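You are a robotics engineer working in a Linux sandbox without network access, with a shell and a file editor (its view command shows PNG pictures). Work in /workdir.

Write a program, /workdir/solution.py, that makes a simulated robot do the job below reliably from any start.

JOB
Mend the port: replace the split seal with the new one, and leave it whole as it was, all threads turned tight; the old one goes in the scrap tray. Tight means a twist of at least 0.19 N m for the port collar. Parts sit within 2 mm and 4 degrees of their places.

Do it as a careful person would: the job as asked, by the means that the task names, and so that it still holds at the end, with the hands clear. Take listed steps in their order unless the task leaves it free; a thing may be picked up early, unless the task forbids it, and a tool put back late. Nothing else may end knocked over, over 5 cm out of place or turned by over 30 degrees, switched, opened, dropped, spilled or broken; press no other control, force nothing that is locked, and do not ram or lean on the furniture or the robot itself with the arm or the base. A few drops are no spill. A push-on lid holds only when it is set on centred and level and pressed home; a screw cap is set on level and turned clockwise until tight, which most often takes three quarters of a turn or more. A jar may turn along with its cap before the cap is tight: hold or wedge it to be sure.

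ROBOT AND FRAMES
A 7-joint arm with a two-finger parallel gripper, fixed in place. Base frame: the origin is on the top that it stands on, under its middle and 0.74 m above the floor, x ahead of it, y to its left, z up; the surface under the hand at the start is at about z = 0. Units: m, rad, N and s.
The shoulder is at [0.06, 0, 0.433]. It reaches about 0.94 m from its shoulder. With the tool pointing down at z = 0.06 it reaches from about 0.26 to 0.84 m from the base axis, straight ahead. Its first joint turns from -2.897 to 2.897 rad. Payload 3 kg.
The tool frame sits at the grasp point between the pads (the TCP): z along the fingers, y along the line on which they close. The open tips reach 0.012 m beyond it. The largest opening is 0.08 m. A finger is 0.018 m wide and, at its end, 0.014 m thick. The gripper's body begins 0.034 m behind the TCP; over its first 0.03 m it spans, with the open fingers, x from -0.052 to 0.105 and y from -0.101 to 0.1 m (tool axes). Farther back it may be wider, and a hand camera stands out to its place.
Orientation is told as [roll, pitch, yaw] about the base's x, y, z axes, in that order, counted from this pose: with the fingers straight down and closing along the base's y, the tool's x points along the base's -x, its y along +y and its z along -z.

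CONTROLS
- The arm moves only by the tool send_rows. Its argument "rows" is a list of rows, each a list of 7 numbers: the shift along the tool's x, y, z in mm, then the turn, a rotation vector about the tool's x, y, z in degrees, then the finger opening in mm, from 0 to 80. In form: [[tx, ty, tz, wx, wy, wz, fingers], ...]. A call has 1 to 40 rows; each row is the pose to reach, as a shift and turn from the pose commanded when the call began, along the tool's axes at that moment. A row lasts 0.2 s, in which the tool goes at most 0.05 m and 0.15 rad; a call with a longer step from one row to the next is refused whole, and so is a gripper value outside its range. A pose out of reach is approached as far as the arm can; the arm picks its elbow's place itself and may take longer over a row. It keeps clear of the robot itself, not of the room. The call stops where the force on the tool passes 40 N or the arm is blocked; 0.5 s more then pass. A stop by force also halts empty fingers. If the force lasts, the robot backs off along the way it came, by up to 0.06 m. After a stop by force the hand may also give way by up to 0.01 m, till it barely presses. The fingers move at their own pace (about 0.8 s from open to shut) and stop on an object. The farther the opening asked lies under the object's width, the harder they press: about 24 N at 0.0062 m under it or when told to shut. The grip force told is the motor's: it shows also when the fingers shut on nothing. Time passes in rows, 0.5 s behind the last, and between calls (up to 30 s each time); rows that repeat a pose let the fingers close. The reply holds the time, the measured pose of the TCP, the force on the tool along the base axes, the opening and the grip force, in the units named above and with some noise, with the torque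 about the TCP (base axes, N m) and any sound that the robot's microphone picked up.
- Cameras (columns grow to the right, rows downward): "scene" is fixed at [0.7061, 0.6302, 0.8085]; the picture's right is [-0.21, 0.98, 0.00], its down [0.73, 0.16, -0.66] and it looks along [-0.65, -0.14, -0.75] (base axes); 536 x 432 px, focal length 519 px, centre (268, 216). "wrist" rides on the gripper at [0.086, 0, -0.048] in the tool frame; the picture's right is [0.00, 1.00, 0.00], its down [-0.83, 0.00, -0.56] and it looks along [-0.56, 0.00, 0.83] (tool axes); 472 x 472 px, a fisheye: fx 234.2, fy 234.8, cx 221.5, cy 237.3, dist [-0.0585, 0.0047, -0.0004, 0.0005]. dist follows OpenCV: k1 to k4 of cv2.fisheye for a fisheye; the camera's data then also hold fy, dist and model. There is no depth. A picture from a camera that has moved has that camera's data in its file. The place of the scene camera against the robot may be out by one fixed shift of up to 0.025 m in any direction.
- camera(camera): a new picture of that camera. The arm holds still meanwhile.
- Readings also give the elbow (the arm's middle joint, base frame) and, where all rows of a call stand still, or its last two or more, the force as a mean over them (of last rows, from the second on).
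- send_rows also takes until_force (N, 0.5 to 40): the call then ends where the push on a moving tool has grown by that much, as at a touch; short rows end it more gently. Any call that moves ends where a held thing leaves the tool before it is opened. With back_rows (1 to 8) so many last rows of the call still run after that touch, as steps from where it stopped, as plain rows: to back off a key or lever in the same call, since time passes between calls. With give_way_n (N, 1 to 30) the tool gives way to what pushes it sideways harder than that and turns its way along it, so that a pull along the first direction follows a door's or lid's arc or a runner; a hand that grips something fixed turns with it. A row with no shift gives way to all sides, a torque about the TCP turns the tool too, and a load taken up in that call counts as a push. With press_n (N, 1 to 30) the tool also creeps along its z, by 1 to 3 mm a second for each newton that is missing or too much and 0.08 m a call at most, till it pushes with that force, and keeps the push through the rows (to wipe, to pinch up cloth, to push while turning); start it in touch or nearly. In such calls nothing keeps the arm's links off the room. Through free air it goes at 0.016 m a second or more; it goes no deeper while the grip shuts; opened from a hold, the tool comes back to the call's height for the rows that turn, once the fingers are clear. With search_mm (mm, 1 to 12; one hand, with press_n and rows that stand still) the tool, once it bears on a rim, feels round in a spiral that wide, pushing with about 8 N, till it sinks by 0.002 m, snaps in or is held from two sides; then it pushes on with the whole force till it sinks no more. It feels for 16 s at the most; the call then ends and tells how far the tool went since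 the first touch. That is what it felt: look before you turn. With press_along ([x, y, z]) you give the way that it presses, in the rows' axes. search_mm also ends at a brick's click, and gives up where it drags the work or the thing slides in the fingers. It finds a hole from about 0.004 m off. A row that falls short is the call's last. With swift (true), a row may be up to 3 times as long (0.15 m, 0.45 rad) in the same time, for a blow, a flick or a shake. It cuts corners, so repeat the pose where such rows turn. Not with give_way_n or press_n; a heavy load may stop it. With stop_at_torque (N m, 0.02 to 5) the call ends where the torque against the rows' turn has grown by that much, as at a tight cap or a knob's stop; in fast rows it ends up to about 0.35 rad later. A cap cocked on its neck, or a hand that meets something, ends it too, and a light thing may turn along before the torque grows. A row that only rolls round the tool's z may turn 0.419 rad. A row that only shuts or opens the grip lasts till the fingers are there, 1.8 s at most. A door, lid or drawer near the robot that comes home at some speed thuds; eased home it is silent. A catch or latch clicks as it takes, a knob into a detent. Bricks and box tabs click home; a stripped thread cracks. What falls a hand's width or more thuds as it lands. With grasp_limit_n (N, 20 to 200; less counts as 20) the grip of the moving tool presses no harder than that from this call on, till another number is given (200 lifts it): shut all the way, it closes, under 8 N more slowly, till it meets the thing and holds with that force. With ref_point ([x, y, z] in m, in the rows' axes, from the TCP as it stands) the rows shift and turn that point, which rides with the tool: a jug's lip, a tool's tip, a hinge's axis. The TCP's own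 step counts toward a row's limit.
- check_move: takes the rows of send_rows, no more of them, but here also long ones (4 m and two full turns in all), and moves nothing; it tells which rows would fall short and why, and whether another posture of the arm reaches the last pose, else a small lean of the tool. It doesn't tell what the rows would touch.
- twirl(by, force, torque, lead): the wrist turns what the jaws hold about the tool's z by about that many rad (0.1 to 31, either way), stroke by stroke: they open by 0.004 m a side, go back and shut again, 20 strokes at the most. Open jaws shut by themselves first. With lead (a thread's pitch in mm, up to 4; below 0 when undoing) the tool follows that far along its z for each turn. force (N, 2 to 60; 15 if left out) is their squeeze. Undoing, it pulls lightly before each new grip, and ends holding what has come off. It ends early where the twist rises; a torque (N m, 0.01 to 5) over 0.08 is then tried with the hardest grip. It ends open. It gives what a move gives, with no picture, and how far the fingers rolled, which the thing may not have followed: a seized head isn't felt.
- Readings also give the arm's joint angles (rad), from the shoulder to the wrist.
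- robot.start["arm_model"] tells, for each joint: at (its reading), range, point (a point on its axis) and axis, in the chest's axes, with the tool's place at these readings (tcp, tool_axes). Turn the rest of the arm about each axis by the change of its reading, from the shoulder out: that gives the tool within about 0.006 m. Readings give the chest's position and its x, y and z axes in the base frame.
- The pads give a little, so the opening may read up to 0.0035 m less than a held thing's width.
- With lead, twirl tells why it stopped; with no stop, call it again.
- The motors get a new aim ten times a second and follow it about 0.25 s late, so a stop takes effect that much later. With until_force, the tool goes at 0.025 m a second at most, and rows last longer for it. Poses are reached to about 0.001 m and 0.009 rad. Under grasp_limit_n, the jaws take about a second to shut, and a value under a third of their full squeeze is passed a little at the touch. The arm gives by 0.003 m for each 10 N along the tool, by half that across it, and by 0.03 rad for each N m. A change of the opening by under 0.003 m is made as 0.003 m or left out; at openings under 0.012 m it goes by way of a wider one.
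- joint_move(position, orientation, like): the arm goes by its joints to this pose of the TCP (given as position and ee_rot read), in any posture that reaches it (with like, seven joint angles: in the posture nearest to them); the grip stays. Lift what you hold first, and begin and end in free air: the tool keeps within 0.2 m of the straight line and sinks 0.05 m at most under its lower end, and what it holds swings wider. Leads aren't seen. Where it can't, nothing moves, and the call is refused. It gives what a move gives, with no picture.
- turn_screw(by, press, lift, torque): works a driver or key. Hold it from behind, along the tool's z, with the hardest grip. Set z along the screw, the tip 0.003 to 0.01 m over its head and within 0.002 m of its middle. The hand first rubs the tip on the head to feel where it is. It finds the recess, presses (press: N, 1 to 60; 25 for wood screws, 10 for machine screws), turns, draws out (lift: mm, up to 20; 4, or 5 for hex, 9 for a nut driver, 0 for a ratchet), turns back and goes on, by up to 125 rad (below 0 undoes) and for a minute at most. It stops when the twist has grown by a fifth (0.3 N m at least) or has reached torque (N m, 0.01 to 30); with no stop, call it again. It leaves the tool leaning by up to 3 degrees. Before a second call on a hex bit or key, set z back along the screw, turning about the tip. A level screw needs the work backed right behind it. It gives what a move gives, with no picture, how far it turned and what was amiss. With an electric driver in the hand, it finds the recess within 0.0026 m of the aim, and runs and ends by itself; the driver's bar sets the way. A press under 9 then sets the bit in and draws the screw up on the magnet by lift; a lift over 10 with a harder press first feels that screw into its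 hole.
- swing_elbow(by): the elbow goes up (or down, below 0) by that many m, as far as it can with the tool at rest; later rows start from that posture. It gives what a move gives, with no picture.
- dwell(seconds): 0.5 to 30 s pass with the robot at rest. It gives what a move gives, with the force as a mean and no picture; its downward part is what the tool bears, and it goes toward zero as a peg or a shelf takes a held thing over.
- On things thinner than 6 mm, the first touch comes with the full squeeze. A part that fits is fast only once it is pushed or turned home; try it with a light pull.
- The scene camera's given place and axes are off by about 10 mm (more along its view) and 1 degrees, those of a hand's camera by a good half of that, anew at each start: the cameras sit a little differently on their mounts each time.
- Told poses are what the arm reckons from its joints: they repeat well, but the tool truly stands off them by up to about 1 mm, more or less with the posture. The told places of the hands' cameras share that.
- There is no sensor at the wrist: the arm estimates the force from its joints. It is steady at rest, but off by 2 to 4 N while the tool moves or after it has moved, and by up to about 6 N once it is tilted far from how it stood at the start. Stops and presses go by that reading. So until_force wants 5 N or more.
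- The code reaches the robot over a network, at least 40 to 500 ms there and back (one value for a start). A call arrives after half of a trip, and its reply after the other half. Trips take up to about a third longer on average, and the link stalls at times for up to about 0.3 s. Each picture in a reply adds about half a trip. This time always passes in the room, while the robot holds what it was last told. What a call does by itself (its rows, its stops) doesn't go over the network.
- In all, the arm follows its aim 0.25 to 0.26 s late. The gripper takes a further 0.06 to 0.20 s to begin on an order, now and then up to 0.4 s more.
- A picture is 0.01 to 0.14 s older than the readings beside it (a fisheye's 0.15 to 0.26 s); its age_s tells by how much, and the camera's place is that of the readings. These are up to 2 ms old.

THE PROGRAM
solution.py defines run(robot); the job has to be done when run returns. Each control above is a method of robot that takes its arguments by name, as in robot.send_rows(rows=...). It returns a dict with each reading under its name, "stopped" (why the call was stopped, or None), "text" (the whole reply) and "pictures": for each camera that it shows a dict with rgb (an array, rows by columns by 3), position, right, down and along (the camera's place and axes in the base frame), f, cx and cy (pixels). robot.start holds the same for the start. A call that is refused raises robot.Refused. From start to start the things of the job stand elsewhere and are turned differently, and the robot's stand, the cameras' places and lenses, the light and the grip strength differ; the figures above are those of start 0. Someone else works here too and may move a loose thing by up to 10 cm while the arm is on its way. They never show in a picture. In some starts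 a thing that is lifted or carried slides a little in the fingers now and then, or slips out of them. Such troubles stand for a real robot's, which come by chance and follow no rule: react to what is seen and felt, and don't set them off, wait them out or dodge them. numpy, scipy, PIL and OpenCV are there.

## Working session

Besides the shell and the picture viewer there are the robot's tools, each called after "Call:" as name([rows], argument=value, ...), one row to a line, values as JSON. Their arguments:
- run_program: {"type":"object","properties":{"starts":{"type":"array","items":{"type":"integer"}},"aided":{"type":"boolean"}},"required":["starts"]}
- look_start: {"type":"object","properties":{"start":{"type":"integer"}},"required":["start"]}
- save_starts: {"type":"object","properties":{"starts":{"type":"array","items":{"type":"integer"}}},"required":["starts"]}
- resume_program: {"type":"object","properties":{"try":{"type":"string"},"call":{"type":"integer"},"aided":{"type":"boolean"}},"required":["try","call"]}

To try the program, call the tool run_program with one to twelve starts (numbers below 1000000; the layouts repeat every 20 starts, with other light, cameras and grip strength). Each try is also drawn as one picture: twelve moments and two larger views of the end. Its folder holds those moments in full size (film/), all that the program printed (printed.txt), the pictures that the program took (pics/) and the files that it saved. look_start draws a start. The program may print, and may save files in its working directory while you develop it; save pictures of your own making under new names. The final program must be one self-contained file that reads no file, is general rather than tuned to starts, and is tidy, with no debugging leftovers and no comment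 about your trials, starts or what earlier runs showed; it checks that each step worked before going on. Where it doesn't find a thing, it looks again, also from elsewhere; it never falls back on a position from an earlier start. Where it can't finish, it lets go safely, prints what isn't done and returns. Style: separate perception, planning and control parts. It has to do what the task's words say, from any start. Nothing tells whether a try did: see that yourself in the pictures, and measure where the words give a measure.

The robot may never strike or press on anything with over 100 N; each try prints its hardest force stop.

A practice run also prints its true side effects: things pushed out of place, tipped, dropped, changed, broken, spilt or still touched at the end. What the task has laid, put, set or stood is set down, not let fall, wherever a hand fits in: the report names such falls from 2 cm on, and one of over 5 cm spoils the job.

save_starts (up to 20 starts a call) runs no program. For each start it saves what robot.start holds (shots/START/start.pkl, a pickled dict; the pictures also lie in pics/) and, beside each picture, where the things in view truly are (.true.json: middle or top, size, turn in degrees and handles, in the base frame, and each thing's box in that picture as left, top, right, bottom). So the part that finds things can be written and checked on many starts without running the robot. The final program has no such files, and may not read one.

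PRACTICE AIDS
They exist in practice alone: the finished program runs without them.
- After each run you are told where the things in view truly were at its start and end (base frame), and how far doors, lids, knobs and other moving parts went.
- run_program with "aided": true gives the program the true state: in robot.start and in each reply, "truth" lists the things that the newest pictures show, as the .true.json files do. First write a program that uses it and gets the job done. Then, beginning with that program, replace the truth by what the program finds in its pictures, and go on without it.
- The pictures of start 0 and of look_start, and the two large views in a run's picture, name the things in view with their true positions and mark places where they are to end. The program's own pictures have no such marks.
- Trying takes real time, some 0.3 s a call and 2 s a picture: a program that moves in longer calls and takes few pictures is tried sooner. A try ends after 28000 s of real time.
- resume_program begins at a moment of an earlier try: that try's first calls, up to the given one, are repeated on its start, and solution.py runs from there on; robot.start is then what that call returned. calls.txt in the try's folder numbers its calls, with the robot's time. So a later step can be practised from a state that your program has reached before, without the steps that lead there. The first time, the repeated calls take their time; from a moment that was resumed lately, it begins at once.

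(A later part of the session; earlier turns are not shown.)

```bash
cd /workdir; cat src/e_job.py; cat dev/dbg.py; cat dev/mk.sh
```

```text
# =============================================================================
# The job
# =============================================================================

SURVEY_HEIGHT = 0.30        # of the TCP: above the leaflet
STROKE = 3.0                # how far the collar is turned with one grip
TIGHT = 0.45                # N m read at the hand: the twist asked for plus the reading's error
TRIES = 12


class Job:
    def __init__(self, robot):
        self.arm = Arm(robot)
        self.bench = Bench()
        self.mount, self.grey = np.zeros(6), NEUTRAL
        self.overview = None        # a view of the whole board
        self.hold = None
        self.tops = {}              # the height of the tips on each layer of the port as it was
        self.to_do = ["take the port apart", "put the split seal in the scrap tray",
                      "fit the new seal, the window and the pressure ring", "screw the collar on tight"]

    # ---- the course of the job ----

    def run(self):
        self.persist(self.get_bearings)
        for part in (COLLAR, RING, WINDOW):
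            self.persist(self.lay_aside, part)
        self.to_do.pop(0)
        self.persist(self.scrap)
        self.to_do.pop(0)
        self.build()
        self.to_do = ["put the split seal in the scrap tray"]
        self.persist(self.scrap)
        self.to_do = []

    def attempt(self, step, *arguments):
        """Run a step; after a setback, get the hand free again and return 0."""
        try:
            return step(*arguments)
        except Setback as setback:
            self.note(setback)
            self.get_free()
            return 0

    def note(self, setback):
        print(f"Trying again: {setback}.")
        if isinstance(setback, Snagged):
            self.bench.snags.append(setback.pose)

    def persist(self, step, *arguments):
        """Repeat a step, which acts or else returns True, until it sees that its aim is met."""
        if not any(self.attempt(step, *arguments) for _ in range(TRIES)):
            raise Unfinished("a step failed again and again")

    def lay_aside(self, part):
        spot = self.find(part)
        if self.bench.lies_aside(part, spot):
            return True
        self.take(part, spot)
        self.set_aside()
        return False

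    def scrap(self):
        spot = self.find(SPLIT_SEAL)
        if self.bench.tray is None or apart(spot.centre, self.bench.tray.centre) < 0.15:
            self.find_tray()
        if self.bench.in_tray(spot):
            return True
        self.take(SPLIT_SEAL, spot)
        self.find_tray()
        self.lay(plan_scrap(self.bench, self.arm.aim, self.hold))
        return False

    def build(self):
        """Fit the parts in turn, going back a layer whenever the one below turns out to be amiss."""
        layers = [NECK, NEW_SEAL, WINDOW, RING, COLLAR]
        layer = 1
        for _ in range(4 * TRIES):
            layer = max(1, layer + self.attempt(self.fit, layers[layer], layers[layer - 1]))
            if layer == len(layers):
                return
        if layers[layer] == COLLAR:
            self.to_do.pop(0)
        raise Unfinished(f"the {layers[layer].name} would not go home")

    def fit(self, part, base):
        """Returns 1 once the part is seen and felt to be home, -1 if its base is not, and else 0."""
        spot = self.find(part)
        if self.bench.on_port(part, spot) and self.make_fast(part, spot):
            return 1
        square_grip = self.bench.lies_aside(part, spot)
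        self.take(part, spot)
        if square_grip and self.tops_the_port(base):
            self.put_on_port()
            return 0
        self.set_aside()
        return -1 if square_grip else 0

    def get_free(self):
        """Set down what the hand still holds, open it and lift it off."""
        arm = self.arm
        for _ in range(TRIES):
            try:
                if self.hold is not None:
                    self.set_aside()
                if arm.opening == 0.0:
                    arm.open(min(arm.gap + 0.012, WIDEST))
                arm.move(at_level(arm.aim, min(arm.aim.position[2] + 0.02, HIGHEST)), 0.01)
                return
            except Setback as setback:
                self.note(setback)
        raise Unfinished("the hand cannot get free")

    def withdraw(self):
        try:
            self.get_free()
            self.arm.travel(at_level(self.arm.aim, max(self.arm.aim.position[2], 0.2)))
        except (Setback, Unfinished) as reason:
            print(f"The hand could not withdraw: {reason}.")

    # ---- looking ----

    def look(self):
        return View(self.arm.picture("wrist"), self.mount, self.grey, self.arm.pose, self.arm.gap)

    def look_from(self, pose):
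        if pose is None:
            raise Setback("there is no free place to look from")
        self.go(pose)
        return self.look()

    def overhead(self, target, height):
        return overhead_pose(self.bench, self.arm.aim, target, height, self.arm.opening)

    def close_over(self, point):
        return self.overhead(point, max(point[2] + 0.06, 0.11))

    def get_bearings(self):
        """Find the housing, calibrate the wrist camera on its collar and survey the board."""
        arm, bench = self.arm, self.bench
        arm.travel(at_level(arm.aim, max(arm.aim.position[2], SURVEY_HEIGHT)))
        view, housing = self.find_housing()
        self.grey = view.grey = board_grey(view, housing.centre)
        bench.port, bench.yaw = at_height(housing.centre, 0.0), housing.yaw
        bench.leaflet = leaflet_side(view, bench.port, bench.yaw)
        bench.spots = {part: bench.seat(part) for part in (COLLAR, RING, WINDOW, SPLIT_SEAL)}

        self.mount = np.zeros(6)
        views = []
        for yaw in bearing(bench.port) + WRIST_MIDDLE + np.array([-0.5, 0.0, 0.5]) * np.pi:
            for pose in (upright(at_height(bench.port, 0.15) + CAMERA[0] * heading(yaw), yaw),
                         upright(at_height(bench.port, 0.13), yaw)):
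                if choose(bench, pose, [(pose, 0.0)], arm.opening) is not None:
                    views.append(self.look_from(pose))
        views.append(self.look_from(self.overhead(bench.port, 0.22)))
        self.mount, collar, miss = calibrate(views, bench.seat(COLLAR).centre)
        if miss > 0.6:
            raise Setback("the views of the collar do not agree")
        bench.port = at_height(collar, 0.0)
        bench.spots = {part: bench.seat(part) for part in bench.spots}
        bench.yaw = next(iter(housing_patches(views[-1], bench.port, 0.15)), housing).yaw

        view.mount = self.mount
        self.overview = view
        bench.tray = tray_patch(view, bench.port, 0.45)
        self.find(NEW_SEAL)
        return True

    def find_housing(self):
        """Look where either camera shows something like the housing, then all round."""
        hints = [patch.centre for patch in housing_patches(self.look(), self.arm.aim.position, 0.45)[:1]]
        hints += [patch.centre for patch in housing_patches(View(self.arm.picture("scene")), SHOULDER, 0.9)]
        hints += [SHOULDER + 0.4 * heading(angle) for angle in (0.0, 0.7, 1.4, 0.7, -0.7, -1.4)]
        for hint in hints:
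            for _ in range(3):
                pose = self.overhead(hint, SURVEY_HEIGHT)
                if pose is None:
                    break
                view = self.look_from(pose)
                patches = housing_patches(view, hint, 0.45)
                if not patches:
                    break
                patch, hint = patches[0], patches[0].centre
                if apart(view.eye, patch.centre) < 0.05:
                    if norm(np.array([patch.length, patch.width]) / 2 - HOUSING_HALF) < 0.01:
                        return view, patch
                    break
        raise Unfinished("the housing is nowhere to be seen")

    def find_tray(self):
        middle = self.bench.port if self.bench.tray is None else self.bench.tray.centre
        for place, height in [(middle, 0.12)] + search_stations(self.bench, middle):
            for _ in range(3):
                pose = self.overhead(place, height)
                if pose is None:
                    break
                view = self.look_from(pose)
                tray = tray_patch(view, place, 0.1 + height)
                if tray is None:
                    break
                self.bench.tray, place, height = tray, tray.centre, 0.12
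                if apart(view.eye, tray.centre) < 0.03:
                    return
        raise Unfinished("the scrap tray is nowhere to be seen")

    def find(self, part):
        """Look for a part where it was last, then further afield; returns its spot."""
        known = self.bench.spots.get(part)
        middle = self.bench.port if known is None else known.centre
        if known is None:
            spot = self.search(part, self.overview, middle, 0.36)
        else:
            view = self.look_from(self.close_over(middle))
            spot = self.inspect(part, known, view) or self.search(part, view, middle, 0.13)
        for place, height in search_stations(self.bench, middle) if spot is None else ():
            pose = self.overhead(place, height)
            spot = pose and self.search(part, self.look_from(pose), place, 1.1 * height)
            if spot:
                break
        if not spot:
            raise Unfinished(f"the {part.name} is nowhere to be seen")
        self.bench.spots[part] = spot
        return spot

    def search(self, part, view, middle, reach):
        """Take a close look at whatever resembles the part in a view."""
        places = self.bench.resting(part, grid(middle, reach, 0.0025).reshape(-1, 3))
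        places = places[clearance(self.bench.obstacles(part), places) > 0]
        fits = [fit_part([view], part, Spot(place, UP), 0.012, np.pi / 2) for place in likely_places(view, part, places, 4)]
        for fit in sorted(fits, key=lambda fit: -fit.edge * fit.colour):
            pose = self.close_over(fit.spot.centre) if fit.edge > 0.25 and fit.colour > 0.1 else None
            spot = pose and self.inspect(part, fit.spot, self.look_from(pose))
            if spot:
                return spot
        return None

    def inspect(self, part, guess, above):
        """The part's spot from a view from above and one from the side, or None if it is not there."""
        fit = fit_part([above], part, guess, 0.012, np.pi / 2)
        pose = aslant_pose(self.bench, self.arm.aim, part, fit.spot, self.arm.opening) if matches(fit) else None
        if pose is None:
            return None
        fit = fit_part([above, self.look_from(pose)], part, Spot(fit.spot.centre, UP), (0.005, 0.005, 0.015), np.pi / 2)
        if not matches(fit):
            return None
        spot = Spot(fit.spot.centre, fit.spot.axis * np.sign(fit.spot.axis[2]))
        if self.bench.lies_flat(part, spot):
            level = refine([above], part, Spot(spot.centre, UP), 0.0).spot
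            return Spot(self.bench.resting(part, level.centre), UP)
        return spot

    def tops_the_port(self, part):
        """Whether this part is the top of the port and in its place; if so, the port's place is renewed."""
        seat = self.bench.seat(part)
        fit = fit_part([self.look_from(self.close_over(seat.centre))], part, seat, (0.005, 0.005, 0.002), 0.0)
        if not matches(fit) or fit.colour < 0.7 or apart(fit.spot.centre, seat.centre) > 0.0035:
            return False
        self.bench.port = at_height(fit.spot.centre, 0.0)
        return True

    # ---- handling ----

    def go(self, goal):
        arm = self.arm
        with self.minding_the_load():
            for start, end in plan_route(self.bench, arm.aim, goal, max(arm.opening, arm.gap), self.hold):
                arm.raise_elbow()
                arm.travel(end, 0.025 if self.hold else 0.045, start)

    @contextmanager
    def minding_the_load(self):
        """If the held part slips out, note that it lies somewhere under the hand."""
        try:
            yield
        except Slipped:
            self.let_go(falls=True)
            raise

    def let_go(self, falls=False):
        if self.hold is not None:
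            hold, self.hold = self.hold, None
            centre = carried(self.arm.pose, hold.spot).centre
            self.bench.spots[hold.part] = Spot(self.bench.resting(hold.part, centre) if falls else centre, UP)
            self.arm.open(hold.opening)

    def reach_over_port(self, height, opening, yaw=None):
        """Bring the open hand over the port, with the TCP at this height."""
        poses = [upright(at_height(self.bench.port, height), each) for each in (YAWS if yaw is None else [yaw])]
        pose = choose(self.bench, self.arm.aim, [(pose, 0.0) for pose in poses], opening)
        if pose is None:
            raise Setback("there is no room over the port")
        self.arm.open(opening)
        self.go(pose)

    def feel_top(self, part, force=0.0):
        """The height at which both tips come to rest on the port's top part, after pressing it with `force`."""
        arm = self.arm
        top = part.seat + part.height / 2 + TIP
        self.reach_over_port(top + 0.016, 0.026)
        above = arm.aim
        touched = arm.feel(shifted(above, -0.019 * UP))
        if touched and force:
            arm.press(force)
        height = arm.pose.position[2]
        arm.travel(above, 0.005)
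        if not touched:
            raise Setback(f"the tips did not meet the {part.name}")
        return height

    def take(self, part, spot):
        arm, bench = self.arm, self.bench
        on_port = bench.on_port(part, spot)
        if on_port and part.seat not in self.tops:
            bench.port = at_height(spot.centre, 0.0)
            self.tops[part.seat] = self.feel_top(part)
        if on_port and part == COLLAR:
            self.unscrew(spot)
        else:
            grasp = plan_grasp(bench, arm.aim, part, spot)
            if grasp is None:
                raise Setback(f"there is no room to take the {part.name}")
            arm.open(grasp.opening)
            self.go(backed(grasp.pose, 0.025))
            arm.travel(backed(grasp.pose, 0.014 + max(part.depth - 0.008, 0)), 0.006)
            if arm.feel(grasp.pose) > (0.004 if part.soft else 0.003):
                raise Snagged(f"the fingers met something on their way to the {part.name}", grasp.pose)
            self.grip(part)
            self.hold = hold_of(part, spot, arm.pose, grasp.opening)
            if on_port and part.soft and not self.lifts_off():
                self.let_go()
                raise Setback(f"the {part.name} sticks to the housing")
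        del bench.spots[part]
        with self.minding_the_load():
            arm.travel(backed(arm.aim, 0.035 if on_port and part == COLLAR else 0.015), 0.005)

    def grip(self, part):
        self.arm.shut(30 if part == COLLAR else 20)
        if abs(self.arm.gap - (0.004 if part.soft else 2 * part.radius)) > 0.005:
            raise Setback(f"the fingers did not get hold of the {part.name}")

    def lifts_off(self):
        """Lift the held part by less than the nest's depth; if the housing comes along, put it back."""
        before, start = self.look(), self.arm.aim
        with self.minding_the_load():
            self.arm.move(shifted(start, 0.005 * UP), 0.002)
            if not came_along(before, self.look(), "teal", at_height(self.bench.port, HOUSING_TOP), 0.06):
                return True
            self.arm.move(start, 0.002)
        return False

    def lay(self, pose):
        """Bring the held part down at a pose until it touches, let go and lift the hand off."""
        arm = self.arm
        if pose is None:
            raise Setback(f"there is no room to set the {self.hold.part.name} down")
        self.go(shifted(pose, 0.02 * UP))
        with self.minding_the_load():
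            if not arm.feel(shifted(pose, -0.01 * UP)):
                raise Setback(f"the {self.hold.part.name} did not touch down")
        self.release()

    def release(self):
        """Open the fingers and draw them back; a soft part that clings to them is wiped off on its floor."""
        arm, part = self.arm, self.hold.part
        self.let_go()
        down, middle = arm.aim, self.bench.spots[part].centre
        for _ in range(TRIES):
            before = self.look() if part.soft else None
            arm.move(backed(down, part.depth + 0.008), 0.004)
            if before is None or not came_along(before, self.look(), part.colour, middle, 0.025):
                break
            arm.feel(backed(down, -0.004))
            arm.move(shifted(backed(arm.aim, -0.002), -0.003 * down.axes[:, 1]), 0.001)
        arm.travel(backed(arm.aim, 0.01), 0.01)

    def set_aside(self):
        self.lay(plan_set_aside(self.bench, self.arm.aim, self.hold, self.overview))

    def put_on_port(self):
        """Lower the held part onto the port, unless it has slid in the fingers."""
        arm, hold, part = self.arm, self.hold, self.hold.part
        underside = at_height(self.bench.port, part.seat - part.height / 2 - part.foot)
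        lift = max(spot.centre[2] + other.height / 2 for other, spot in [(NECK, self.bench.seat(NECK)), *self.bench.spots.items()]
                   if apart(spot.centre, underside) < 0.01) + 0.016 - underside[2]
        pose = choose(self.bench, arm.aim, laying_poses(hold, underside + lift * UP), hold.opening)
        view = self.look_from(pose)
        expected = carried(arm.pose, hold.spot)
        fit = refine([view], part, expected)
        off = fit.spot.centre - expected.centre
        sight = unit(expected.centre - view.eye)
        if fit.edge < 0.25 or norm(np.cross(off, sight)) > 0.002 or abs(off @ sight) > 0.005 \
                or norm(np.cross(fit.spot.axis, expected.axis)) > 0.1:
            raise Setback(f"the {part.name} has slid in the fingers")
        with self.minding_the_load():
            short = arm.feel(shifted(pose, -(lift + 0.003) * UP)) - 0.003
            if short > (0.008 if part == COLLAR else 0.005 if part.soft else 0.002):
                arm.travel(pose, 0.005)
                raise Setback(f"the {part.name} met something on its way down")
        self.release()

    def make_fast(self, part, spot):
        """Press or screw the port's top part home; returns whether it then stands as high as before."""
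        if part == COLLAR and not self.screw(spot):
            return False
        force = 28 if part.soft else 0 if part == COLLAR else 8
        return self.feel_top(part, force) < self.tops[part.seat] + 0.001

    # ---- the collar's thread ----

    def straddle_collar(self, spot, yaw):
        """Bring the open fingers down on either side of the collar on the port."""
        self.bench.port = at_height(spot.centre, 0.0)
        top = spot.centre[2] + COLLAR.height / 2
        self.reach_over_port(top + TIP + 0.012, 2 * COLLAR.radius + 0.014, yaw)
        if self.arm.feel(Pose(at_height(self.bench.port, top - COLLAR.depth + TIP), self.arm.aim.axes)):
            raise Setback("the fingers met something on their way to the collar")

    def turn_back(self, angle):
        """Let go of the collar and turn the open hand round it."""
        self.arm.open(2 * COLLAR.radius + 0.014)
        if self.arm.move(Pose(self.arm.aim.position, turn(angle * UP) @ self.arm.aim.axes), 0.01, 0.4):
            raise Setback("the open hand caught on something")

    def unscrew(self, spot):
        """Turn the collar off its thread; ends holding it, a little lifted."""
        arm = self.arm
        self.straddle_collar(spot, bearing(self.bench.port) + WRIST_MIDDLE - STROKE / 2)
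        for stroke in range(1, 17):
            self.grip(COLLAR)
            if arm.roll(STROKE, 0.3):
                raise Setback("the hand was stopped while undoing the collar")
            if stroke >= 7:
                middle = arm.pose.position + (COLLAR.depth - TIP - COLLAR.height / 2) * UP
                self.hold = hold_of(COLLAR, Spot(middle, UP), arm.pose, 2 * COLLAR.radius + 0.014)
                if self.lifts_off():
                    return
                self.hold = None
            self.turn_back(-STROKE)
        raise Setback("the collar does not come off")

    def screw(self, spot):
        """Turn the collar clockwise until it resists with the twist asked for; returns whether it did."""
        arm = self.arm
        first_yaw = bearing(self.bench.port) + WRIST_MIDDLE + STROKE / 2
        self.straddle_collar(spot, first_yaw)
        tight = False
        for stroke in range(14):
            self.grip(COLLAR)
            stopped = arm.roll(-STROKE, 0.2 if stroke < 5 else 0.076, stop_at_torque=0.28)
            self.turn_back(first_yaw - unwound(yaw_and_lean(arm.aim)[0], arm.aim.position))
            if stopped:
                tight = self.try_twist()
                self.turn_back(first_yaw - unwound(yaw_and_lean(arm.aim)[0], arm.aim.position))
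            if tight:
                break
        arm.travel(shifted(arm.aim, (COLLAR.depth + 0.012) * UP), 0.008)
        return tight

    def try_twist(self):
        """With a new grip, turn the collar on in small steps; returns whether it holds against them."""
        self.grip(COLLAR)
        slack = self.arm.twist()
        for _ in range(30):
            self.arm.roll(-0.008, 0.01)
            if self.arm.twist() - slack > TIGHT:
                return True
        return False


def run(robot):
    job = Job(robot)
    try:
        job.run()
    except Unfinished as reason:
        print(f"Giving up: {reason}.")
    finally:
        job.withdraw()
    print("Not done: " + "; ".join(job.to_do) + "." if job.to_do else "The port is mended.")


# ---------------- development harness (not part of the final program) ----------------
import pickle as _pk, functools as _ft, traceback as _tb
np.set_printoptions(precision=1,suppress=True,linewidth=200)
import builtins as _bi
_TF=open('trace.txt','w')
def print(*a):
    _bi.print(*a,file=_TF); _TF.flush()
    if not str(a[0]).startswith((' ','[')): _bi.print(*a)
_LOG=[]; _T={}; _CTX=[]; _N=[0,0]; _LAST=[None]
_NAMES={'pressure ring':'silver pressure ring'}
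class _Rob:
    def __init__(s,r): s._r=r; s.start=r.start; s.Refused=r.Refused; s._note('start',{},r.start)
    def _note(s,n,k,r):
        for t in r.get('truth',[]):
            if 'centre' in t: _T[t['name']]=t
        if 'position' in r: _LAST[0]=r
        if r.get('pictures'): _N[1]+=1
        _LOG.append(('/'.join(_CTX),dict(r,call=n,args=k)))
        if r.get('stopped') and 'changed by' not in r['stopped'] or 'heard' in r.get('text',''):
            print('      !',_N[0],r.get('stopped'),[l for l in r['text'].split('\n') if 'heard' in l],np.array(r.get('position',[0]))*1e3)
    def __getattr__(s,n):
        def f(**k):
            r=getattr(s._r,n)(**k); _N[0]+=1; s._note(n,k,r); return r
        return f
def _fmt(x):
    if isinstance(x,Part): return x.name
    if isinstance(x,Spot): return '%s t%.1f'%(x.centre*1e3,np.degrees(tilt(x.axis)))
    if isinstance(x,Fit): return '%s e%.2f c%.2f'%(_fmt(x.spot),x.edge,x.colour)
    if isinstance(x,Pose): return '%s y%.2f l%.0f'%(x.position*1e3,yaw_and_lean(x)[0],np.degrees(norm(yaw_and_lean(x)[1])))
    if isinstance(x,Grasp): return _fmt(x.pose)
    if isinstance(x,(float,np.floating)): return '%.4f'%x
    if isinstance(x,(bool,np.bool_,int,type(None))): return str(x)
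    if type(x) is tuple: return ' '.join(_fmt(v) for v in x)
    if isinstance(x,np.ndarray): return str(x*1e3)
    return ''
def _trace(owner,name):
    f=getattr(owner,name) if isinstance(owner,type) else owner[name]
    @_ft.wraps(f)
    def g(*a,**k):
        part=next((x for x in a if isinstance(x,Part)),None); _CTX.append(name+(':'+part.name if part else ''))
        try: r=f(*a,**k); o=_fmt(r); return r
        except BaseException as e: o='EXC %r'%e; raise
        finally:
            _CTX.pop(); t=_T.get(_NAMES.get(part.name,part.name)) if part else None
            print('%s[c%d p%d] %s %s -> %s %s'%('  '*len(_CTX),_N[0],_N[1]-1,name,part.name if part else '',o,'| T %s t%s'%(np.array(t['centre'])*1e3,t.get('tilt')) if t else ''))
    setattr(owner,name,g) if isinstance(owner,type) else owner.__setitem__(name,g)
for _n in 'get_bearings lay_aside scrap fit find search inspect find_tray tops_the_port feel_top take lifts_off lay put_on_port make_fast try_twist get_free in_hand'.split():
    if hasattr(Job,_n): _trace(Job,_n)
for _n in 'came_along plan_scrap calibrate fit_part plan_grasp plan_set_aside'.split(): _trace(globals(),_n)
_trace(Arm,'feel')
_gf=Job.get_free; _SB=[0]
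def _capped(self):
    _SB[0]+=1
    if _SB[0]==9: raise RuntimeError('too many setbacks')
    return _gf(self)
Job.get_free=_capped
_run=run
def run(robot):
    try: _run(_Rob(robot))
    except RuntimeError as e: print(str(e))
    except Exception: print(_tb.format_exc()[-900:])
    finally: _pk.dump(_LOG,open('log.pkl','wb')); print('setbacks',_SB[0]-1)
#!/bin/bash
# mk.sh [extra dev files...] : no arguments = the clean program
cd /workdir; cat src/a_head.py src/b_perception.py src/c_planning.py src/d_control.py src/e_job.py > dev/per.py
cat dev/per.py "$@" > solution.py; python3 -m pyflakes dev/per.py 2>/dev/null; python3 -c "import ast;ast.parse(open('solution.py').read())"
```

```bash
cd /workdir; cat runs/029_start16/trace.txt | cut -c1-200 | grep -v fit_part
```

```text
  [c43 p10] calibrate  -> [-0.2  1.3  1.6 -7.4  1.4 -3.9] [ 289.4 -519.3   75.5] 0.1562 
      [c52 p12] inspect new seal -> [ 294.7 -360.2   12. ] t0.0 | T [ 295. -361.   12.] t0
    [c52 p12] search new seal -> [ 294.7 -360.2   12. ] t0.0 | T [ 295. -361.   12.] t0
  [c52 p12] find new seal -> [ 294.7 -360.2   12. ] t0.0 | T [ 295. -361.   12.] t0
[c52 p12] get_bearings  -> True 
    [c60 p14] inspect port collar -> [ 289.7 -519.3   75.5] t0.0 | T [ 290. -520.   76.] t0
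  [c60 p14] find port collar -> [ 289.7 -519.3   75.5] t0.0 | T [ 290. -520.   76.] t0
      [c63 p14] feel  -> 0.0029 
    [c64 p14] feel_top port collar -> 0.1053 | T [ 290. -520.   76.] t0
    [c70 p14] feel  -> 0.0000 
      [c101 p16] came_along  -> False 
    [c101 p16] lifts_off  -> True 
  [c102 p16] take port collar -> None | T [ 290. -520.  104.] t0
  [c102 p16] plan_set_aside  -> [ 227.2 -406.8   35.3] y1.31 l1 
    [c106 p16] feel  -> 0.0309 
  [c109 p16] lay  -> None 
[c109 p16] lay_aside port collar -> False | T [ 227. -413.   30.] t10
    [c117 p18] inspect port collar -> [ 226.8 -411.9   29.2] t8.9 | T [ 227. -413.   30.] t10
  [c117 p18] find port collar -> [ 226.8 -411.9   29.2] t8.9 | T [ 227. -413.   30.] t10
    [c117 p18] plan_grasp port collar -> [ 227.8 -410.7   38.9] y1.31 l9 | T [ 227. -413.   30.] t10
    [c121 p18] feel  -> 0.0000 
  [c123 p18] take port collar -> None | T [ 229. -411.   44.] t10
  [c123 p18] plan_set_aside  -> [ 227.2 -406.8   35.3] y1.31 l0 
    [c126 p18] feel  -> 0.0154 
  [c129 p18] lay  -> None 
[c129 p18] lay_aside port collar -> False | T [ 227. -408.   26.] t0
    [c137 p20] inspect port collar -> [ 226.8 -407.2   25.5] t0.0 | T [ 227. -408.   26.] t0
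  [c137 p20] find port collar -> [ 226.8 -407.2   25.5] t0.0 | T [ 227. -408.   26.] t0
[c137 p20] lay_aside port collar -> True | T [ 227. -408.   26.] t0
    [c142 p21] inspect pressure ring -> None | T [ 205. -447.   12.] t0
      [c153 p23] inspect pressure ring -> [ 204.  -446.6   12. ] t0.0 | T [ 205. -447.   12.] t0
    [c153 p23] search pressure ring -> [ 204.  -446.6   12. ] t0.0 | T [ 205. -447.   12.] t0
  [c153 p23] find pressure ring -> [ 204.  -446.6   12. ] t0.0 | T [ 205. -447.   12.] t0
[c153 p23] lay_aside pressure ring -> True | T [ 205. -447.   12.] t0
    [c166 p25] inspect port window -> [ 290.  -518.    76.5] t0.0 | T [ 290. -519.   77.] t1
  [c166 p25] find port window -> [ 290.  -518.    76.5] t0.0 | T [ 290. -519.   77.] t1
      [c169 p25] feel  -> 0.0056 
    [c170 p25] feel_top port window -> 0.0961 | T [ 290. -519.   77.] t1
    [c170 p25] plan_grasp port window -> [ 290.  -518.    85.8] y1.57 l0 | T [ 290. -519.   77.] t1
    [c174 p25] feel  -> 0.0000 
  [c176 p25] take port window -> None | T [ 290. -519.   92.] t1
  [c176 p25] plan_set_aside  -> [ 290.  -618.1   24.3] y1.57 l0 
      ! 177 stopped in row 4: the held thing left the tool; the commanded pose is now the measured one [] [ 290.8 -586.4  100.4]
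  [c178 p25] lay  -> EXC Slipped('the part slipped out of the fingers') 
[c178 p25] lay_aside port window -> EXC Slipped('the part slipped out of the fingers') | T [ 292. -564.   59.] t0
Trying again: the part slipped out of the fingers.
[c179 p25] get_free  -> None 
    [c183 p26] inspect port window -> None | T [ 292. -564.   59.] t0
      [c191 p28] inspect port window -> [ 291.8 -563.5   59.4] t1.5 | T [ 292. -564.   59.] t0
    [c191 p28] search port window -> [ 291.8 -563.5   59.4] t1.5 | T [ 292. -564.   59.] t0
  [c191 p28] find port window -> [ 291.8 -563.5   59.4] t1.5 | T [ 292. -564.   59.] t0
    [c191 p28] plan_grasp port window -> [ 291.9 -563.8   71.5] y1.05 l2 | T [ 292. -564.   59.] t0
    [c195 p28] feel  -> 0.0000 
  [c197 p28] take port window -> None | T [ 292. -565.   75.] t0
  [c197 p28] plan_set_aside  -> [ 289.9 -618.3   27.1] y1.31 l0 
    [c201 p28] feel  -> 0.0102 
  [c204 p28] lay  -> None 
[c204 p28] lay_aside port window -> False | T [ 290. -619.   15.] t0
    [c213 p30] inspect port window -> [ 289.1 -618.    15.5] t0.0 | T [ 290. -619.   15.] t0
  [c213 p30] find port window -> [ 289.1 -618.    15.5] t0.0 | T [ 290. -619.   15.] t0
[c213 p30] lay_aside port window -> True | T [ 290. -619.   15.] t0
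    [c221 p32] inspect split seal -> [ 289.2 -517.9   68. ] t0.0 | T [ 290. -519.   68.] t0
  [c221 p32] find split seal -> [ 289.2 -517.9   68. ] t0.0 | T [ 290. -519.   68.] t0
      [c224 p32] feel  -> 0.0029 
    [c225 p32] feel_top split seal -> 0.0843 | T [ 290. -519.   68.] t0
    [c225 p32] plan_grasp split seal -> [ 273.1 -513.5   79.3] y1.31 l0 | T [ 290. -519.   68.] t0
    [c230 p32] feel  -> 0.0020 
      [c236 p34] came_along  -> False 
    [c236 p34] lifts_off  -> True 
  [c237 p34] take split seal -> None | T [ 290. -518.   87.] t2
  [c241 p35] find_tray  -> None 
  [c241 p35] plan_scrap  -> [ 252.6 -707.9   29.2] y0.79 l0 
    [c244 p35] feel  -> 0.0102 
    [c250 p37] came_along  -> False 
  [c251 p37] lay  -> None 
[c251 p37] scrap  -> False 
    [c259 p39] inspect split seal -> [ 263.  -719.1   16. ] t0.0 | T [ 264. -720.   16.] t0
  [c259 p39] find split seal -> [ 263.  -719.1   16. ] t0.0 | T [ 264. -720.   16.] t0
  [c263 p40] find_tray  -> None 
[c263 p40] scrap  -> True 
    [c271 p42] inspect new seal -> [ 294.4 -360.4   12. ] t0.0 | T [ 295. -361.   12.] t0
  [c271 p42] find new seal -> [ 294.4 -360.4   12. ] t0.0 | T [ 295. -361.   12.] t0
    [c271 p42] plan_grasp new seal -> [ 282.6 -348.6   23.3] y0.79 l0 | T [ 295. -361.   12.] t0
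    [c275 p42] feel  -> 0.0000 
  [c277 p42] take new seal -> None | T [ 295. -361.   27.] t0
  [c281 p43] tops_the_port bare neck -> True 
    [c286 p44] feel  -> 0.0084 
  [c287 p44] put_on_port  -> EXC Setback('the new seal met something on its way down') 
[c287 p44] fit new seal -> EXC Setback('the new seal met something on its way down') | T [ 289. -520.   82.] t0
Trying again: the new seal met something on its way down.
  [c287 p44] plan_set_aside  -> [ 302.  -394.3   23.3] y0.79 l0 
    [c290 p44] feel  -> 0.0123 
    [c296 p46] came_along  -> False 
  [c297 p46] lay  -> None 
[c298 p46] get_free  -> None 
    [c306 p48] inspect new seal -> [ 313.6 -406.4   12. ] t0.0 | T [ 314. -407.   12.] t0
  [c306 p48] find new seal -> [ 313.6 -406.4   12. ] t0.0 | T [ 314. -407.   12.] t0
    [c306 p48] plan_grasp new seal -> [ 301.8 -394.6   23.3] y0.79 l0 | T [ 314. -407.   12.] t0
    [c310 p48] feel  -> 0.0000 
  [c312 p48] take new seal -> None | T [ 314. -407.   27.] t0
  [c316 p49] tops_the_port bare neck -> True 
    [c321 p50] feel  -> 0.0057 
    [c327 p52] came_along  -> False 
  [c328 p52] put_on_port  -> None 
[c328 p52] fit new seal -> 0 | T [ 289. -519.   71.] t1
    [c336 p54] inspect new seal -> [ 288.6 -519.1   71.5] t0.6 | T [ 289. -519.   71.] t1
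  [c336 p54] find new seal -> [ 288.6 -519.1   71.5] t0.6 | T [ 289. -519.   71.] t1
      [c339 p54] feel  -> 0.0059 
    [c341 p54] feel_top new seal -> 0.0844 | T [ 290. -520.   68.] t0
  [c341 p54] make_fast new seal -> True | T [ 290. -520.   68.] t0
[c341 p54] fit new seal -> 1 | T [ 290. -520.   68.] t0
    [c349 p56] inspect port window -> [ 289.  -618.3   15.5] t0.0 | T [ 290. -619.   15.] t0
  [c349 p56] find port window -> [ 289.  -618.3   15.5] t0.0 | T [ 290. -619.   15.] t0
    [c349 p56] plan_grasp port window -> [ 289.  -618.3   24.8] y1.31 l0 | T [ 290. -619.   15.] t0
    [c354 p56] feel  -> 0.0000 
  [c356 p56] take port window -> None | T [ 289. -618.   30.] t0
  [c360 p57] tops_the_port new seal -> True | T [ 290. -520.   68.] t0
    [c365 p58] feel  -> 0.0038 
  [c368 p58] put_on_port  -> None 
[c368 p58] fit port window -> 0 | T [ 290. -520.   77.] t0
    [c376 p60] inspect port window -> [ 289.1 -519.6   76.5] t0.0 | T [ 290. -520.   77.] t0
  [c376 p60] find port window -> [ 289.1 -519.6   76.5] t0.0 | T [ 290. -520.   77.] t0
      [c379 p60] feel  -> 0.0054 
    [c381 p60] feel_top port window -> 0.0957 | T [ 290. -520.   77.] t0
  [c381 p60] make_fast port window -> True | T [ 290. -520.   77.] t0
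[c381 p60] fit port window -> 1 | T [ 290. -520.   77.] t0
    [c388 p62] inspect pressure ring -> [ 203.7 -446.6   12. ] t0.0 | T [ 205. -447.   12.] t0
  [c388 p62] find pressure ring -> [ 203.7 -446.6   12. ] t0.0 | T [ 205. -447.   12.] t0
    [c388 p62] plan_grasp pressure ring -> [ 203.7 -446.6   21.6] y1.57 l0 | T [ 205. -447.   12.] t0
    [c393 p62] feel  -> 0.0000 
  [c395 p62] take pressure ring -> None | T [ 204. -447.   27.] t0
  [c399 p63] tops_the_port port window -> True | T [ 290. -520.   77.] t0
    [c404 p64] feel  -> 0.0027 
  [c407 p64] put_on_port  -> None 
[c407 p64] fit pressure ring -> 0 | T [ 289. -521.   85.] t0
    [c417 p66] inspect pressure ring -> [ 288.3 -520.    85. ] t0.0 | T [ 289. -521.   85.] t0
  [c417 p66] find pressure ring -> [ 288.3 -520.    85. ] t0.0 | T [ 289. -521.   85.] t0
      [c420 p66] feel  -> 0.0032 
    [c422 p66] feel_top pressure ring -> 0.1013 | T [ 289. -521.   85.] t0
  [c422 p66] make_fast pressure ring -> EXC KeyError(0.085) | T [ 289. -521.   85.] t0
[c422 p66] fit pressure ring -> EXC KeyError(0.085) | T [ 289. -521.   85.] t0
[c423 p66] get_free  -> None 
78, in run
    self.build()
    ~~~~~~~~~~^^
  File "solution.py", line 1026, in build
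    layer = max(1, layer + self.attempt(self.fit, layers[layer], layers[layer - 1]))
                           ~~~~~~~~~~~~^^^^^^^^^^^^^^^^^^^^^^^^^^^^^^^^^^^^^^^^^^^^
  File "solution.py", line 986, in attempt
    return step(*arguments)
  File "solution.py", line 1468, in g
    try: r=f(*a,**k); o=_fmt(r); return r
           ~^^^^^^^^
  File "solution.py", line 1036, in fit
    if self.bench.on_port(part, spot) and self.make_fast(part, spot):
                                          ~~~~~~~~~~~~~~^^^^^^^^^^^^
  File "solution.py", line 1468, in g
    try: r=f(*a,**k); o=_fmt(r); return r
           ~^^^^^^^^
  File "solution.py", line 1353, in make_fast
    return self.feel_top(part, force) < self.tops[part.seat] + 0.001
                                        ~~~~~~~~~^^^^^^^^^^^
KeyError: 0.085

setbacks 2
```

```bash
cd /workdir; cat runs/029_start12/trace.txt | cut -c1-200 | grep -v fit_part; ls runs/029_start12
```

```text
  [c43 p10] calibrate  -> [-4.6 -2.6 -7.6  6.7 16.6 10.9] [520.3 190.   75.5] 0.1890 
    [c43 p10] search new seal -> None | T [306. 223.  12.] t0
      [c56 p13] inspect new seal -> [306.3 223.1  12. ] t0.4 | T [306. 223.  12.] t0
    [c56 p13] search new seal -> [306.3 223.1  12. ] t0.4 | T [306. 223.  12.] t0
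  [c56 p13] find new seal -> [306.3 223.1  12. ] t0.4 | T [306. 223.  12.] t0
[c56 p13] get_bearings  -> True 
    [c64 p15] inspect port collar -> [520.4 190.   75.5] t0.0 | T [520. 190.  76.] t0
  [c64 p15] find port collar -> [520.4 190.   75.5] t0.0 | T [520. 190.  76.] t0
      [c67 p15] feel  -> 0.0028 
    [c68 p15] feel_top port collar -> 0.1051 | T [520. 190.  76.] t0
    [c74 p15] feel  -> 0.0000 
      [c105 p17] came_along  -> False 
    [c105 p17] lifts_off  -> True 
  [c106 p17] take port collar -> None | T [521. 190. 121.] t0
  [c106 p17] plan_set_aside  -> [520.4 290.   35.3] y2.09 l0 
    [c110 p17] feel  -> 0.0094 
  [c113 p17] lay  -> None 
[c113 p17] lay_aside port collar -> False | T [521. 290.  26.] t0
    [c127 p19] inspect port collar -> [520.9 290.4  25.5] t0.0 | T [521. 290.  26.] t0
  [c127 p19] find port collar -> [520.9 290.4  25.5] t0.0 | T [521. 290.  26.] t0
[c127 p19] lay_aside port collar -> True | T [521. 290.  26.] t0
    [c137 p21] inspect pressure ring -> [520.6 190.4  85. ] t0.0 | T [521. 190.  85.] t0
  [c137 p21] find pressure ring -> [520.6 190.4  85. ] t0.0 | T [521. 190.  85.] t0
      [c140 p21] feel  -> 0.0029 
    [c141 p21] feel_top pressure ring -> 0.1011 | T [521. 190.  85.] t0
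    [c141 p21] plan_grasp pressure ring -> [520.6 190.4  94.6] y2.09 l0 | T [521. 190.  85.] t0
    [c145 p21] feel  -> 0.0000 
  [c147 p21] take pressure ring -> None | T [521. 190. 101.] t0
  [c147 p21] plan_set_aside  -> [520.6  90.3  21.5] y2.09 l0 
    [c150 p21] feel  -> 0.0099 
  [c153 p21] lay  -> None 
[c153 p21] lay_aside pressure ring -> False | T [522.  90.  12.] t0
    [c161 p23] inspect pressure ring -> [521.7  90.3  12. ] t0.0 | T [522.  90.  12.] t0
  [c161 p23] find pressure ring -> [521.7  90.3  12. ] t0.0 | T [522.  90.  12.] t0
[c161 p23] lay_aside pressure ring -> True | T [522.  90.  12.] t0
    [c170 p25] inspect port window -> [520.8 190.4  76.5] t0.0 | T [521. 190.  77.] t0
  [c170 p25] find port window -> [520.8 190.4  76.5] t0.0 | T [521. 190.  77.] t0
      [c173 p25] feel  -> 0.0053 
    [c174 p25] feel_top port window -> 0.0956 | T [521. 190.  77.] t0
    [c174 p25] plan_grasp port window -> [520.8 190.4  85.8] y2.09 l0 | T [521. 190.  77.] t0
    [c178 p25] feel  -> 0.0000 
  [c180 p25] take port window -> None | T [521. 190.  91.] t0
  [c180 p25] plan_set_aside  -> [445.8  89.8  24.7] y1.57 l0 
    [c183 p25] feel  -> 0.0094 
  [c186 p25] lay  -> None 
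[c186 p25] lay_aside port window -> False | T [446.  90.  15.] t0
    [c194 p27] inspect port window -> [446.8  90.7  15.5] t0.0 | T [446.  90.  15.] t0
  [c194 p27] find port window -> [446.8  90.7  15.5] t0.0 | T [446.  90.  15.] t0
[c194 p27] lay_aside port window -> True | T [446.  90.  15.] t0
    [c202 p29] inspect split seal -> [520.9 190.2  68. ] t0.0 | T [521. 190.  68.] t0
  [c202 p29] find split seal -> [520.9 190.2  68. ] t0.0 | T [521. 190.  68.] t0
      [c205 p29] feel  -> 0.0025 
    [c206 p29] feel_top split seal -> 0.0840 | T [521. 190.  68.] t0
    [c206 p29] plan_grasp split seal -> [504.2 190.2  79.3] y1.57 l0 | T [521. 190.  68.] t0
    [c211 p29] feel  -> 0.0017 
      [c217 p31] came_along  -> False 
    [c217 p31] lifts_off  -> True 
  [c218 p31] take split seal -> None | T [521. 191.  88.] t0
  [c222 p32] find_tray  -> None 
  [c222 p32] plan_scrap  -> [708.8 153.3  29. ] y2.36 l0 
      ! 223 stopped in row 6: the held thing left the tool; the commanded pose is now the measured one [] [708.8 153.9 120.7]
  [c224 p32] lay  -> EXC Slipped('the part slipped out of the fingers') 
[c224 p32] scrap  -> EXC Slipped('the part slipped out of the fingers') 
Trying again: the part slipped out of the fingers.
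[c225 p32] get_free  -> None 
    [c233 p34] inspect split seal -> [720.  173.4  16. ] t0.0 | T [720. 173.  16.] t0
  [c233 p34] find split seal -> [720.  173.4  16. ] t0.0 | T [720. 173.  16.] t0
  [c237 p35] find_tray  -> None 
[c237 p35] scrap  -> True 
    [c246 p37] inspect new seal -> [306.5 223.   12.5] t0.3 | T [306. 223.  12.] t0
  [c246 p37] find new seal -> [306.5 223.   12.5] t0.3 | T [306. 223.  12.] t0
    [c246 p37] plan_grasp new seal -> [290.4 218.6  23.9] y1.83 l0 | T [306. 223.  12.] t0
    [c250 p37] feel  -> 0.0000 
  [c252 p37] take new seal -> None | T [307. 223.  27.] t0
  [c252 p37] plan_set_aside  -> [587.9  75.6  23.6] y2.62 l0 
    [c258 p37] feel  -> 0.0101 
    [c264 p39] came_along  -> False 
  [c265 p39] lay  -> None 
[c265 p39] fit new seal -> 0 | T [596.  91.  12.] t0
    [c284 p41] inspect new seal -> [596.5  91.3  12. ] t0.0 | T [596.  91.  12.] t0
  [c284 p41] find new seal -> [596.5  91.3  12. ] t0.0 | T [596.  91.  12.] t0
    [c284 p41] plan_grasp new seal -> [588.2  76.9  23.3] y2.62 l0 | T [596.  91.  12.] t0
    [c288 p41] feel  -> 0.0000 
  [c290 p41] take new seal -> None | T [597.  91.  27.] t0
  [c294 p42] tops_the_port bare neck -> True 
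    [c299 p43] feel  -> 0.0056 
    [c305 p45] came_along  -> False 
  [c306 p45] put_on_port  -> None 
[c306 p45] fit new seal -> 0 | T [521. 191.  71.] t1
    [c314 p47] inspect new seal -> [521.2 190.9  71.5] t0.7 | T [521. 191.  71.] t1
  [c314 p47] find new seal -> [521.2 190.9  71.5] t0.7 | T [521. 191.  71.] t1
      [c318 p47] feel  -> 0.0055 
    [c320 p47] feel_top new seal -> 0.0841 | T [521. 190.  68.] t0
  [c320 p47] make_fast new seal -> True | T [521. 190.  68.] t0
[c320 p47] fit new seal -> 1 | T [521. 190.  68.] t0
    [c328 p49] inspect port window -> [446.5  90.5  15.5] t0.0 | T [446.  90.  15.] t0
  [c328 p49] find port window -> [446.5  90.5  15.5] t0.0 | T [446.  90.  15.] t0
    [c328 p49] plan_grasp port window -> [446.5  90.5  24.8] y3.14 l0 | T [446.  90.  15.] t0
    [c333 p49] feel  -> 0.0000 
      ! 335 stopped in row 3: the held thing left the tool; the commanded pose is now the measured one [] [446.8  89.8  39.6]
  [c336 p49] take port window -> EXC Slipped('the part slipped out of the fingers') | T [445.  95.  15.] t0
[c336 p49] fit port window -> EXC Slipped('the part slipped out of the fingers') | T [445.  95.  15.] t0
Trying again: the part slipped out of the fingers.
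[c337 p49] get_free  -> None 
    [c345 p51] inspect port window -> [445.2  95.   15.5] t0.0 | T [445.  95.  15.] t0
  [c345 p51] find port window -> [445.2  95.   15.5] t0.0 | T [445.  95.  15.] t0
    [c345 p51] plan_grasp port window -> [445.2  95.   24.8] y3.14 l0 | T [445.  95.  15.] t0
    [c348 p51] feel  -> 0.0000 
  [c350 p51] take port window -> None | T [445.  95.  30.] t0
  [c354 p52] tops_the_port new seal -> True | T [521. 190.  68.] t0
    [c359 p53] feel  -> 0.0040 
  [c362 p53] put_on_port  -> None 
[c362 p53] fit port window -> 0 | T [521. 190.  77.] t0
    [c370 p55] inspect port window -> [521.3 190.5  76.5] t0.0 | T [521. 190.  77.] t0
  [c370 p55] find port window -> [521.3 190.5  76.5] t0.0 | T [521. 190.  77.] t0
      [c373 p55] feel  -> 0.0052 
    [c375 p55] feel_top port window -> 0.0954 | T [521. 190.  77.] t0
  [c375 p55] make_fast port window -> True | T [521. 190.  77.] t0
[c375 p55] fit port window -> 1 | T [521. 190.  77.] t0
    [c382 p57] inspect pressure ring -> [521.8  90.4  12. ] t0.0 | T [522.  90.  12.] t0
  [c382 p57] find pressure ring -> [521.8  90.4  12. ] t0.0 | T [522.  90.  12.] t0
    [c382 p57] plan_grasp pressure ring -> [521.8  90.4  21.6] y2.09 l0 | T [522.  90.  12.] t0
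    [c387 p57] feel  -> 0.0000 
  [c389 p57] take pressure ring -> None | T [522.  91.  27.] t0
  [c393 p58] tops_the_port port window -> True | T [521. 190.  77.] t0
    [c398 p59] feel  -> 0.0042 
  [c401 p59] put_on_port  -> None 
[c401 p59] fit pressure ring -> 0 | T [522. 190.  85.] t0
    [c411 p61] inspect pressure ring -> [521.5 190.5  85. ] t0.0 | T [522. 190.  85.] t0
  [c411 p61] find pressure ring -> [521.5 190.5  85. ] t0.0 | T [522. 190.  85.] t0
      [c414 p61] feel  -> 0.0027 
    [c416 p61] feel_top pressure ring -> 0.1009 | T [522. 190.  85.] t0
  [c416 p61] make_fast pressure ring -> True | T [522. 190.  85.] t0
[c416 p61] fit pressure ring -> 1 | T [522. 190.  85.] t0
    [c425 p63] inspect port collar -> [520.8 290.   25.5] t0.0 | T [521. 290.  26.] t0
  [c425 p63] find port collar -> [520.8 290.   25.5] t0.0 | T [521. 290.  26.] t0
    [c425 p63] plan_grasp port collar -> [520.8 290.   35.3] y2.09 l0 | T [521. 290.  26.] t0
    [c430 p63] feel  -> 0.0151 
  [c430 p63] take port collar -> EXC Snagged('the fingers met something on their way to the port collar') | T [521. 290.  26.] t0
[c430 p63] fit port collar -> EXC Snagged('the fingers met something on their way to the port collar') | T [521. 290.  26.] t0
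Trying again: the fingers met something on their way to the port collar.
[c431 p63] get_free  -> None 
    [c439 p65] inspect port collar -> [521.  290.2  25.5] t0.0 | T [521. 290.  26.] t0
  [c439 p65] find port collar -> [521.  290.2  25.5] t0.0 | T [521. 290.  26.] t0
    [c439 p65] plan_grasp port collar -> [521.  290.2  35.3] y2.09 l0 | T [521. 290.  26.] t0
    [c443 p65] feel  -> 0.0000 
  [c445 p65] take port collar -> None | T [522. 290.  41.] t0
  [c450 p66] tops_the_port pressure ring -> True | T [522. 190.  85.] t0
    [c456 p67] feel  -> 0.0082 
  [c459 p67] put_on_port  -> None 
[c459 p67] fit port collar -> 0 | T [521. 191.  80.] t0
    [c467 p69] inspect port collar -> [521.1 190.6  80. ] t0.3 | T [521. 191.  80.] t0
  [c467 p69] find port collar -> [521.1 190.6  80. ] t0.3 | T [521. 191.  80.] t0
    [c470 p69] feel  -> 0.0000 
      ! 496 stopped in row 9: the torque grew by the amount asked; the commanded pose is now the measured one [] [520.5 189.7  85.9]
    [c529 p69] try_twist  -> False 
      ! 533 stopped in row 2: the torque grew by the amount asked; the commanded pose is now the measured one [] [520.2 189.9  85.6]
    [c545 p69] try_twist  -> True 
      [c552 p69] feel  -> 0.0026 
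    [c553 p69] feel_top port collar -> 0.1048 | T [520. 190.  76.] t0
  [c553 p69] make_fast port collar -> True | T [520. 190.  76.] t0
[c553 p69] fit port collar -> 1 | T [520. 190.  76.] t0
    [c561 p71] inspect split seal -> [720.3 173.   16. ] t0.0 | T [720. 173.  16.] t0
  [c561 p71] find split seal -> [720.3 173.   16. ] t0.0 | T [720. 173.  16.] t0
  [c565 p72] find_tray  -> None 
[c565 p72] scrap  -> True 
[c566 p72] get_free  -> None 
The port is mended.
setbacks 3
calls.txt
film
film.png
log.pkl
pics
printed.txt
solution.py
trace.txt
```

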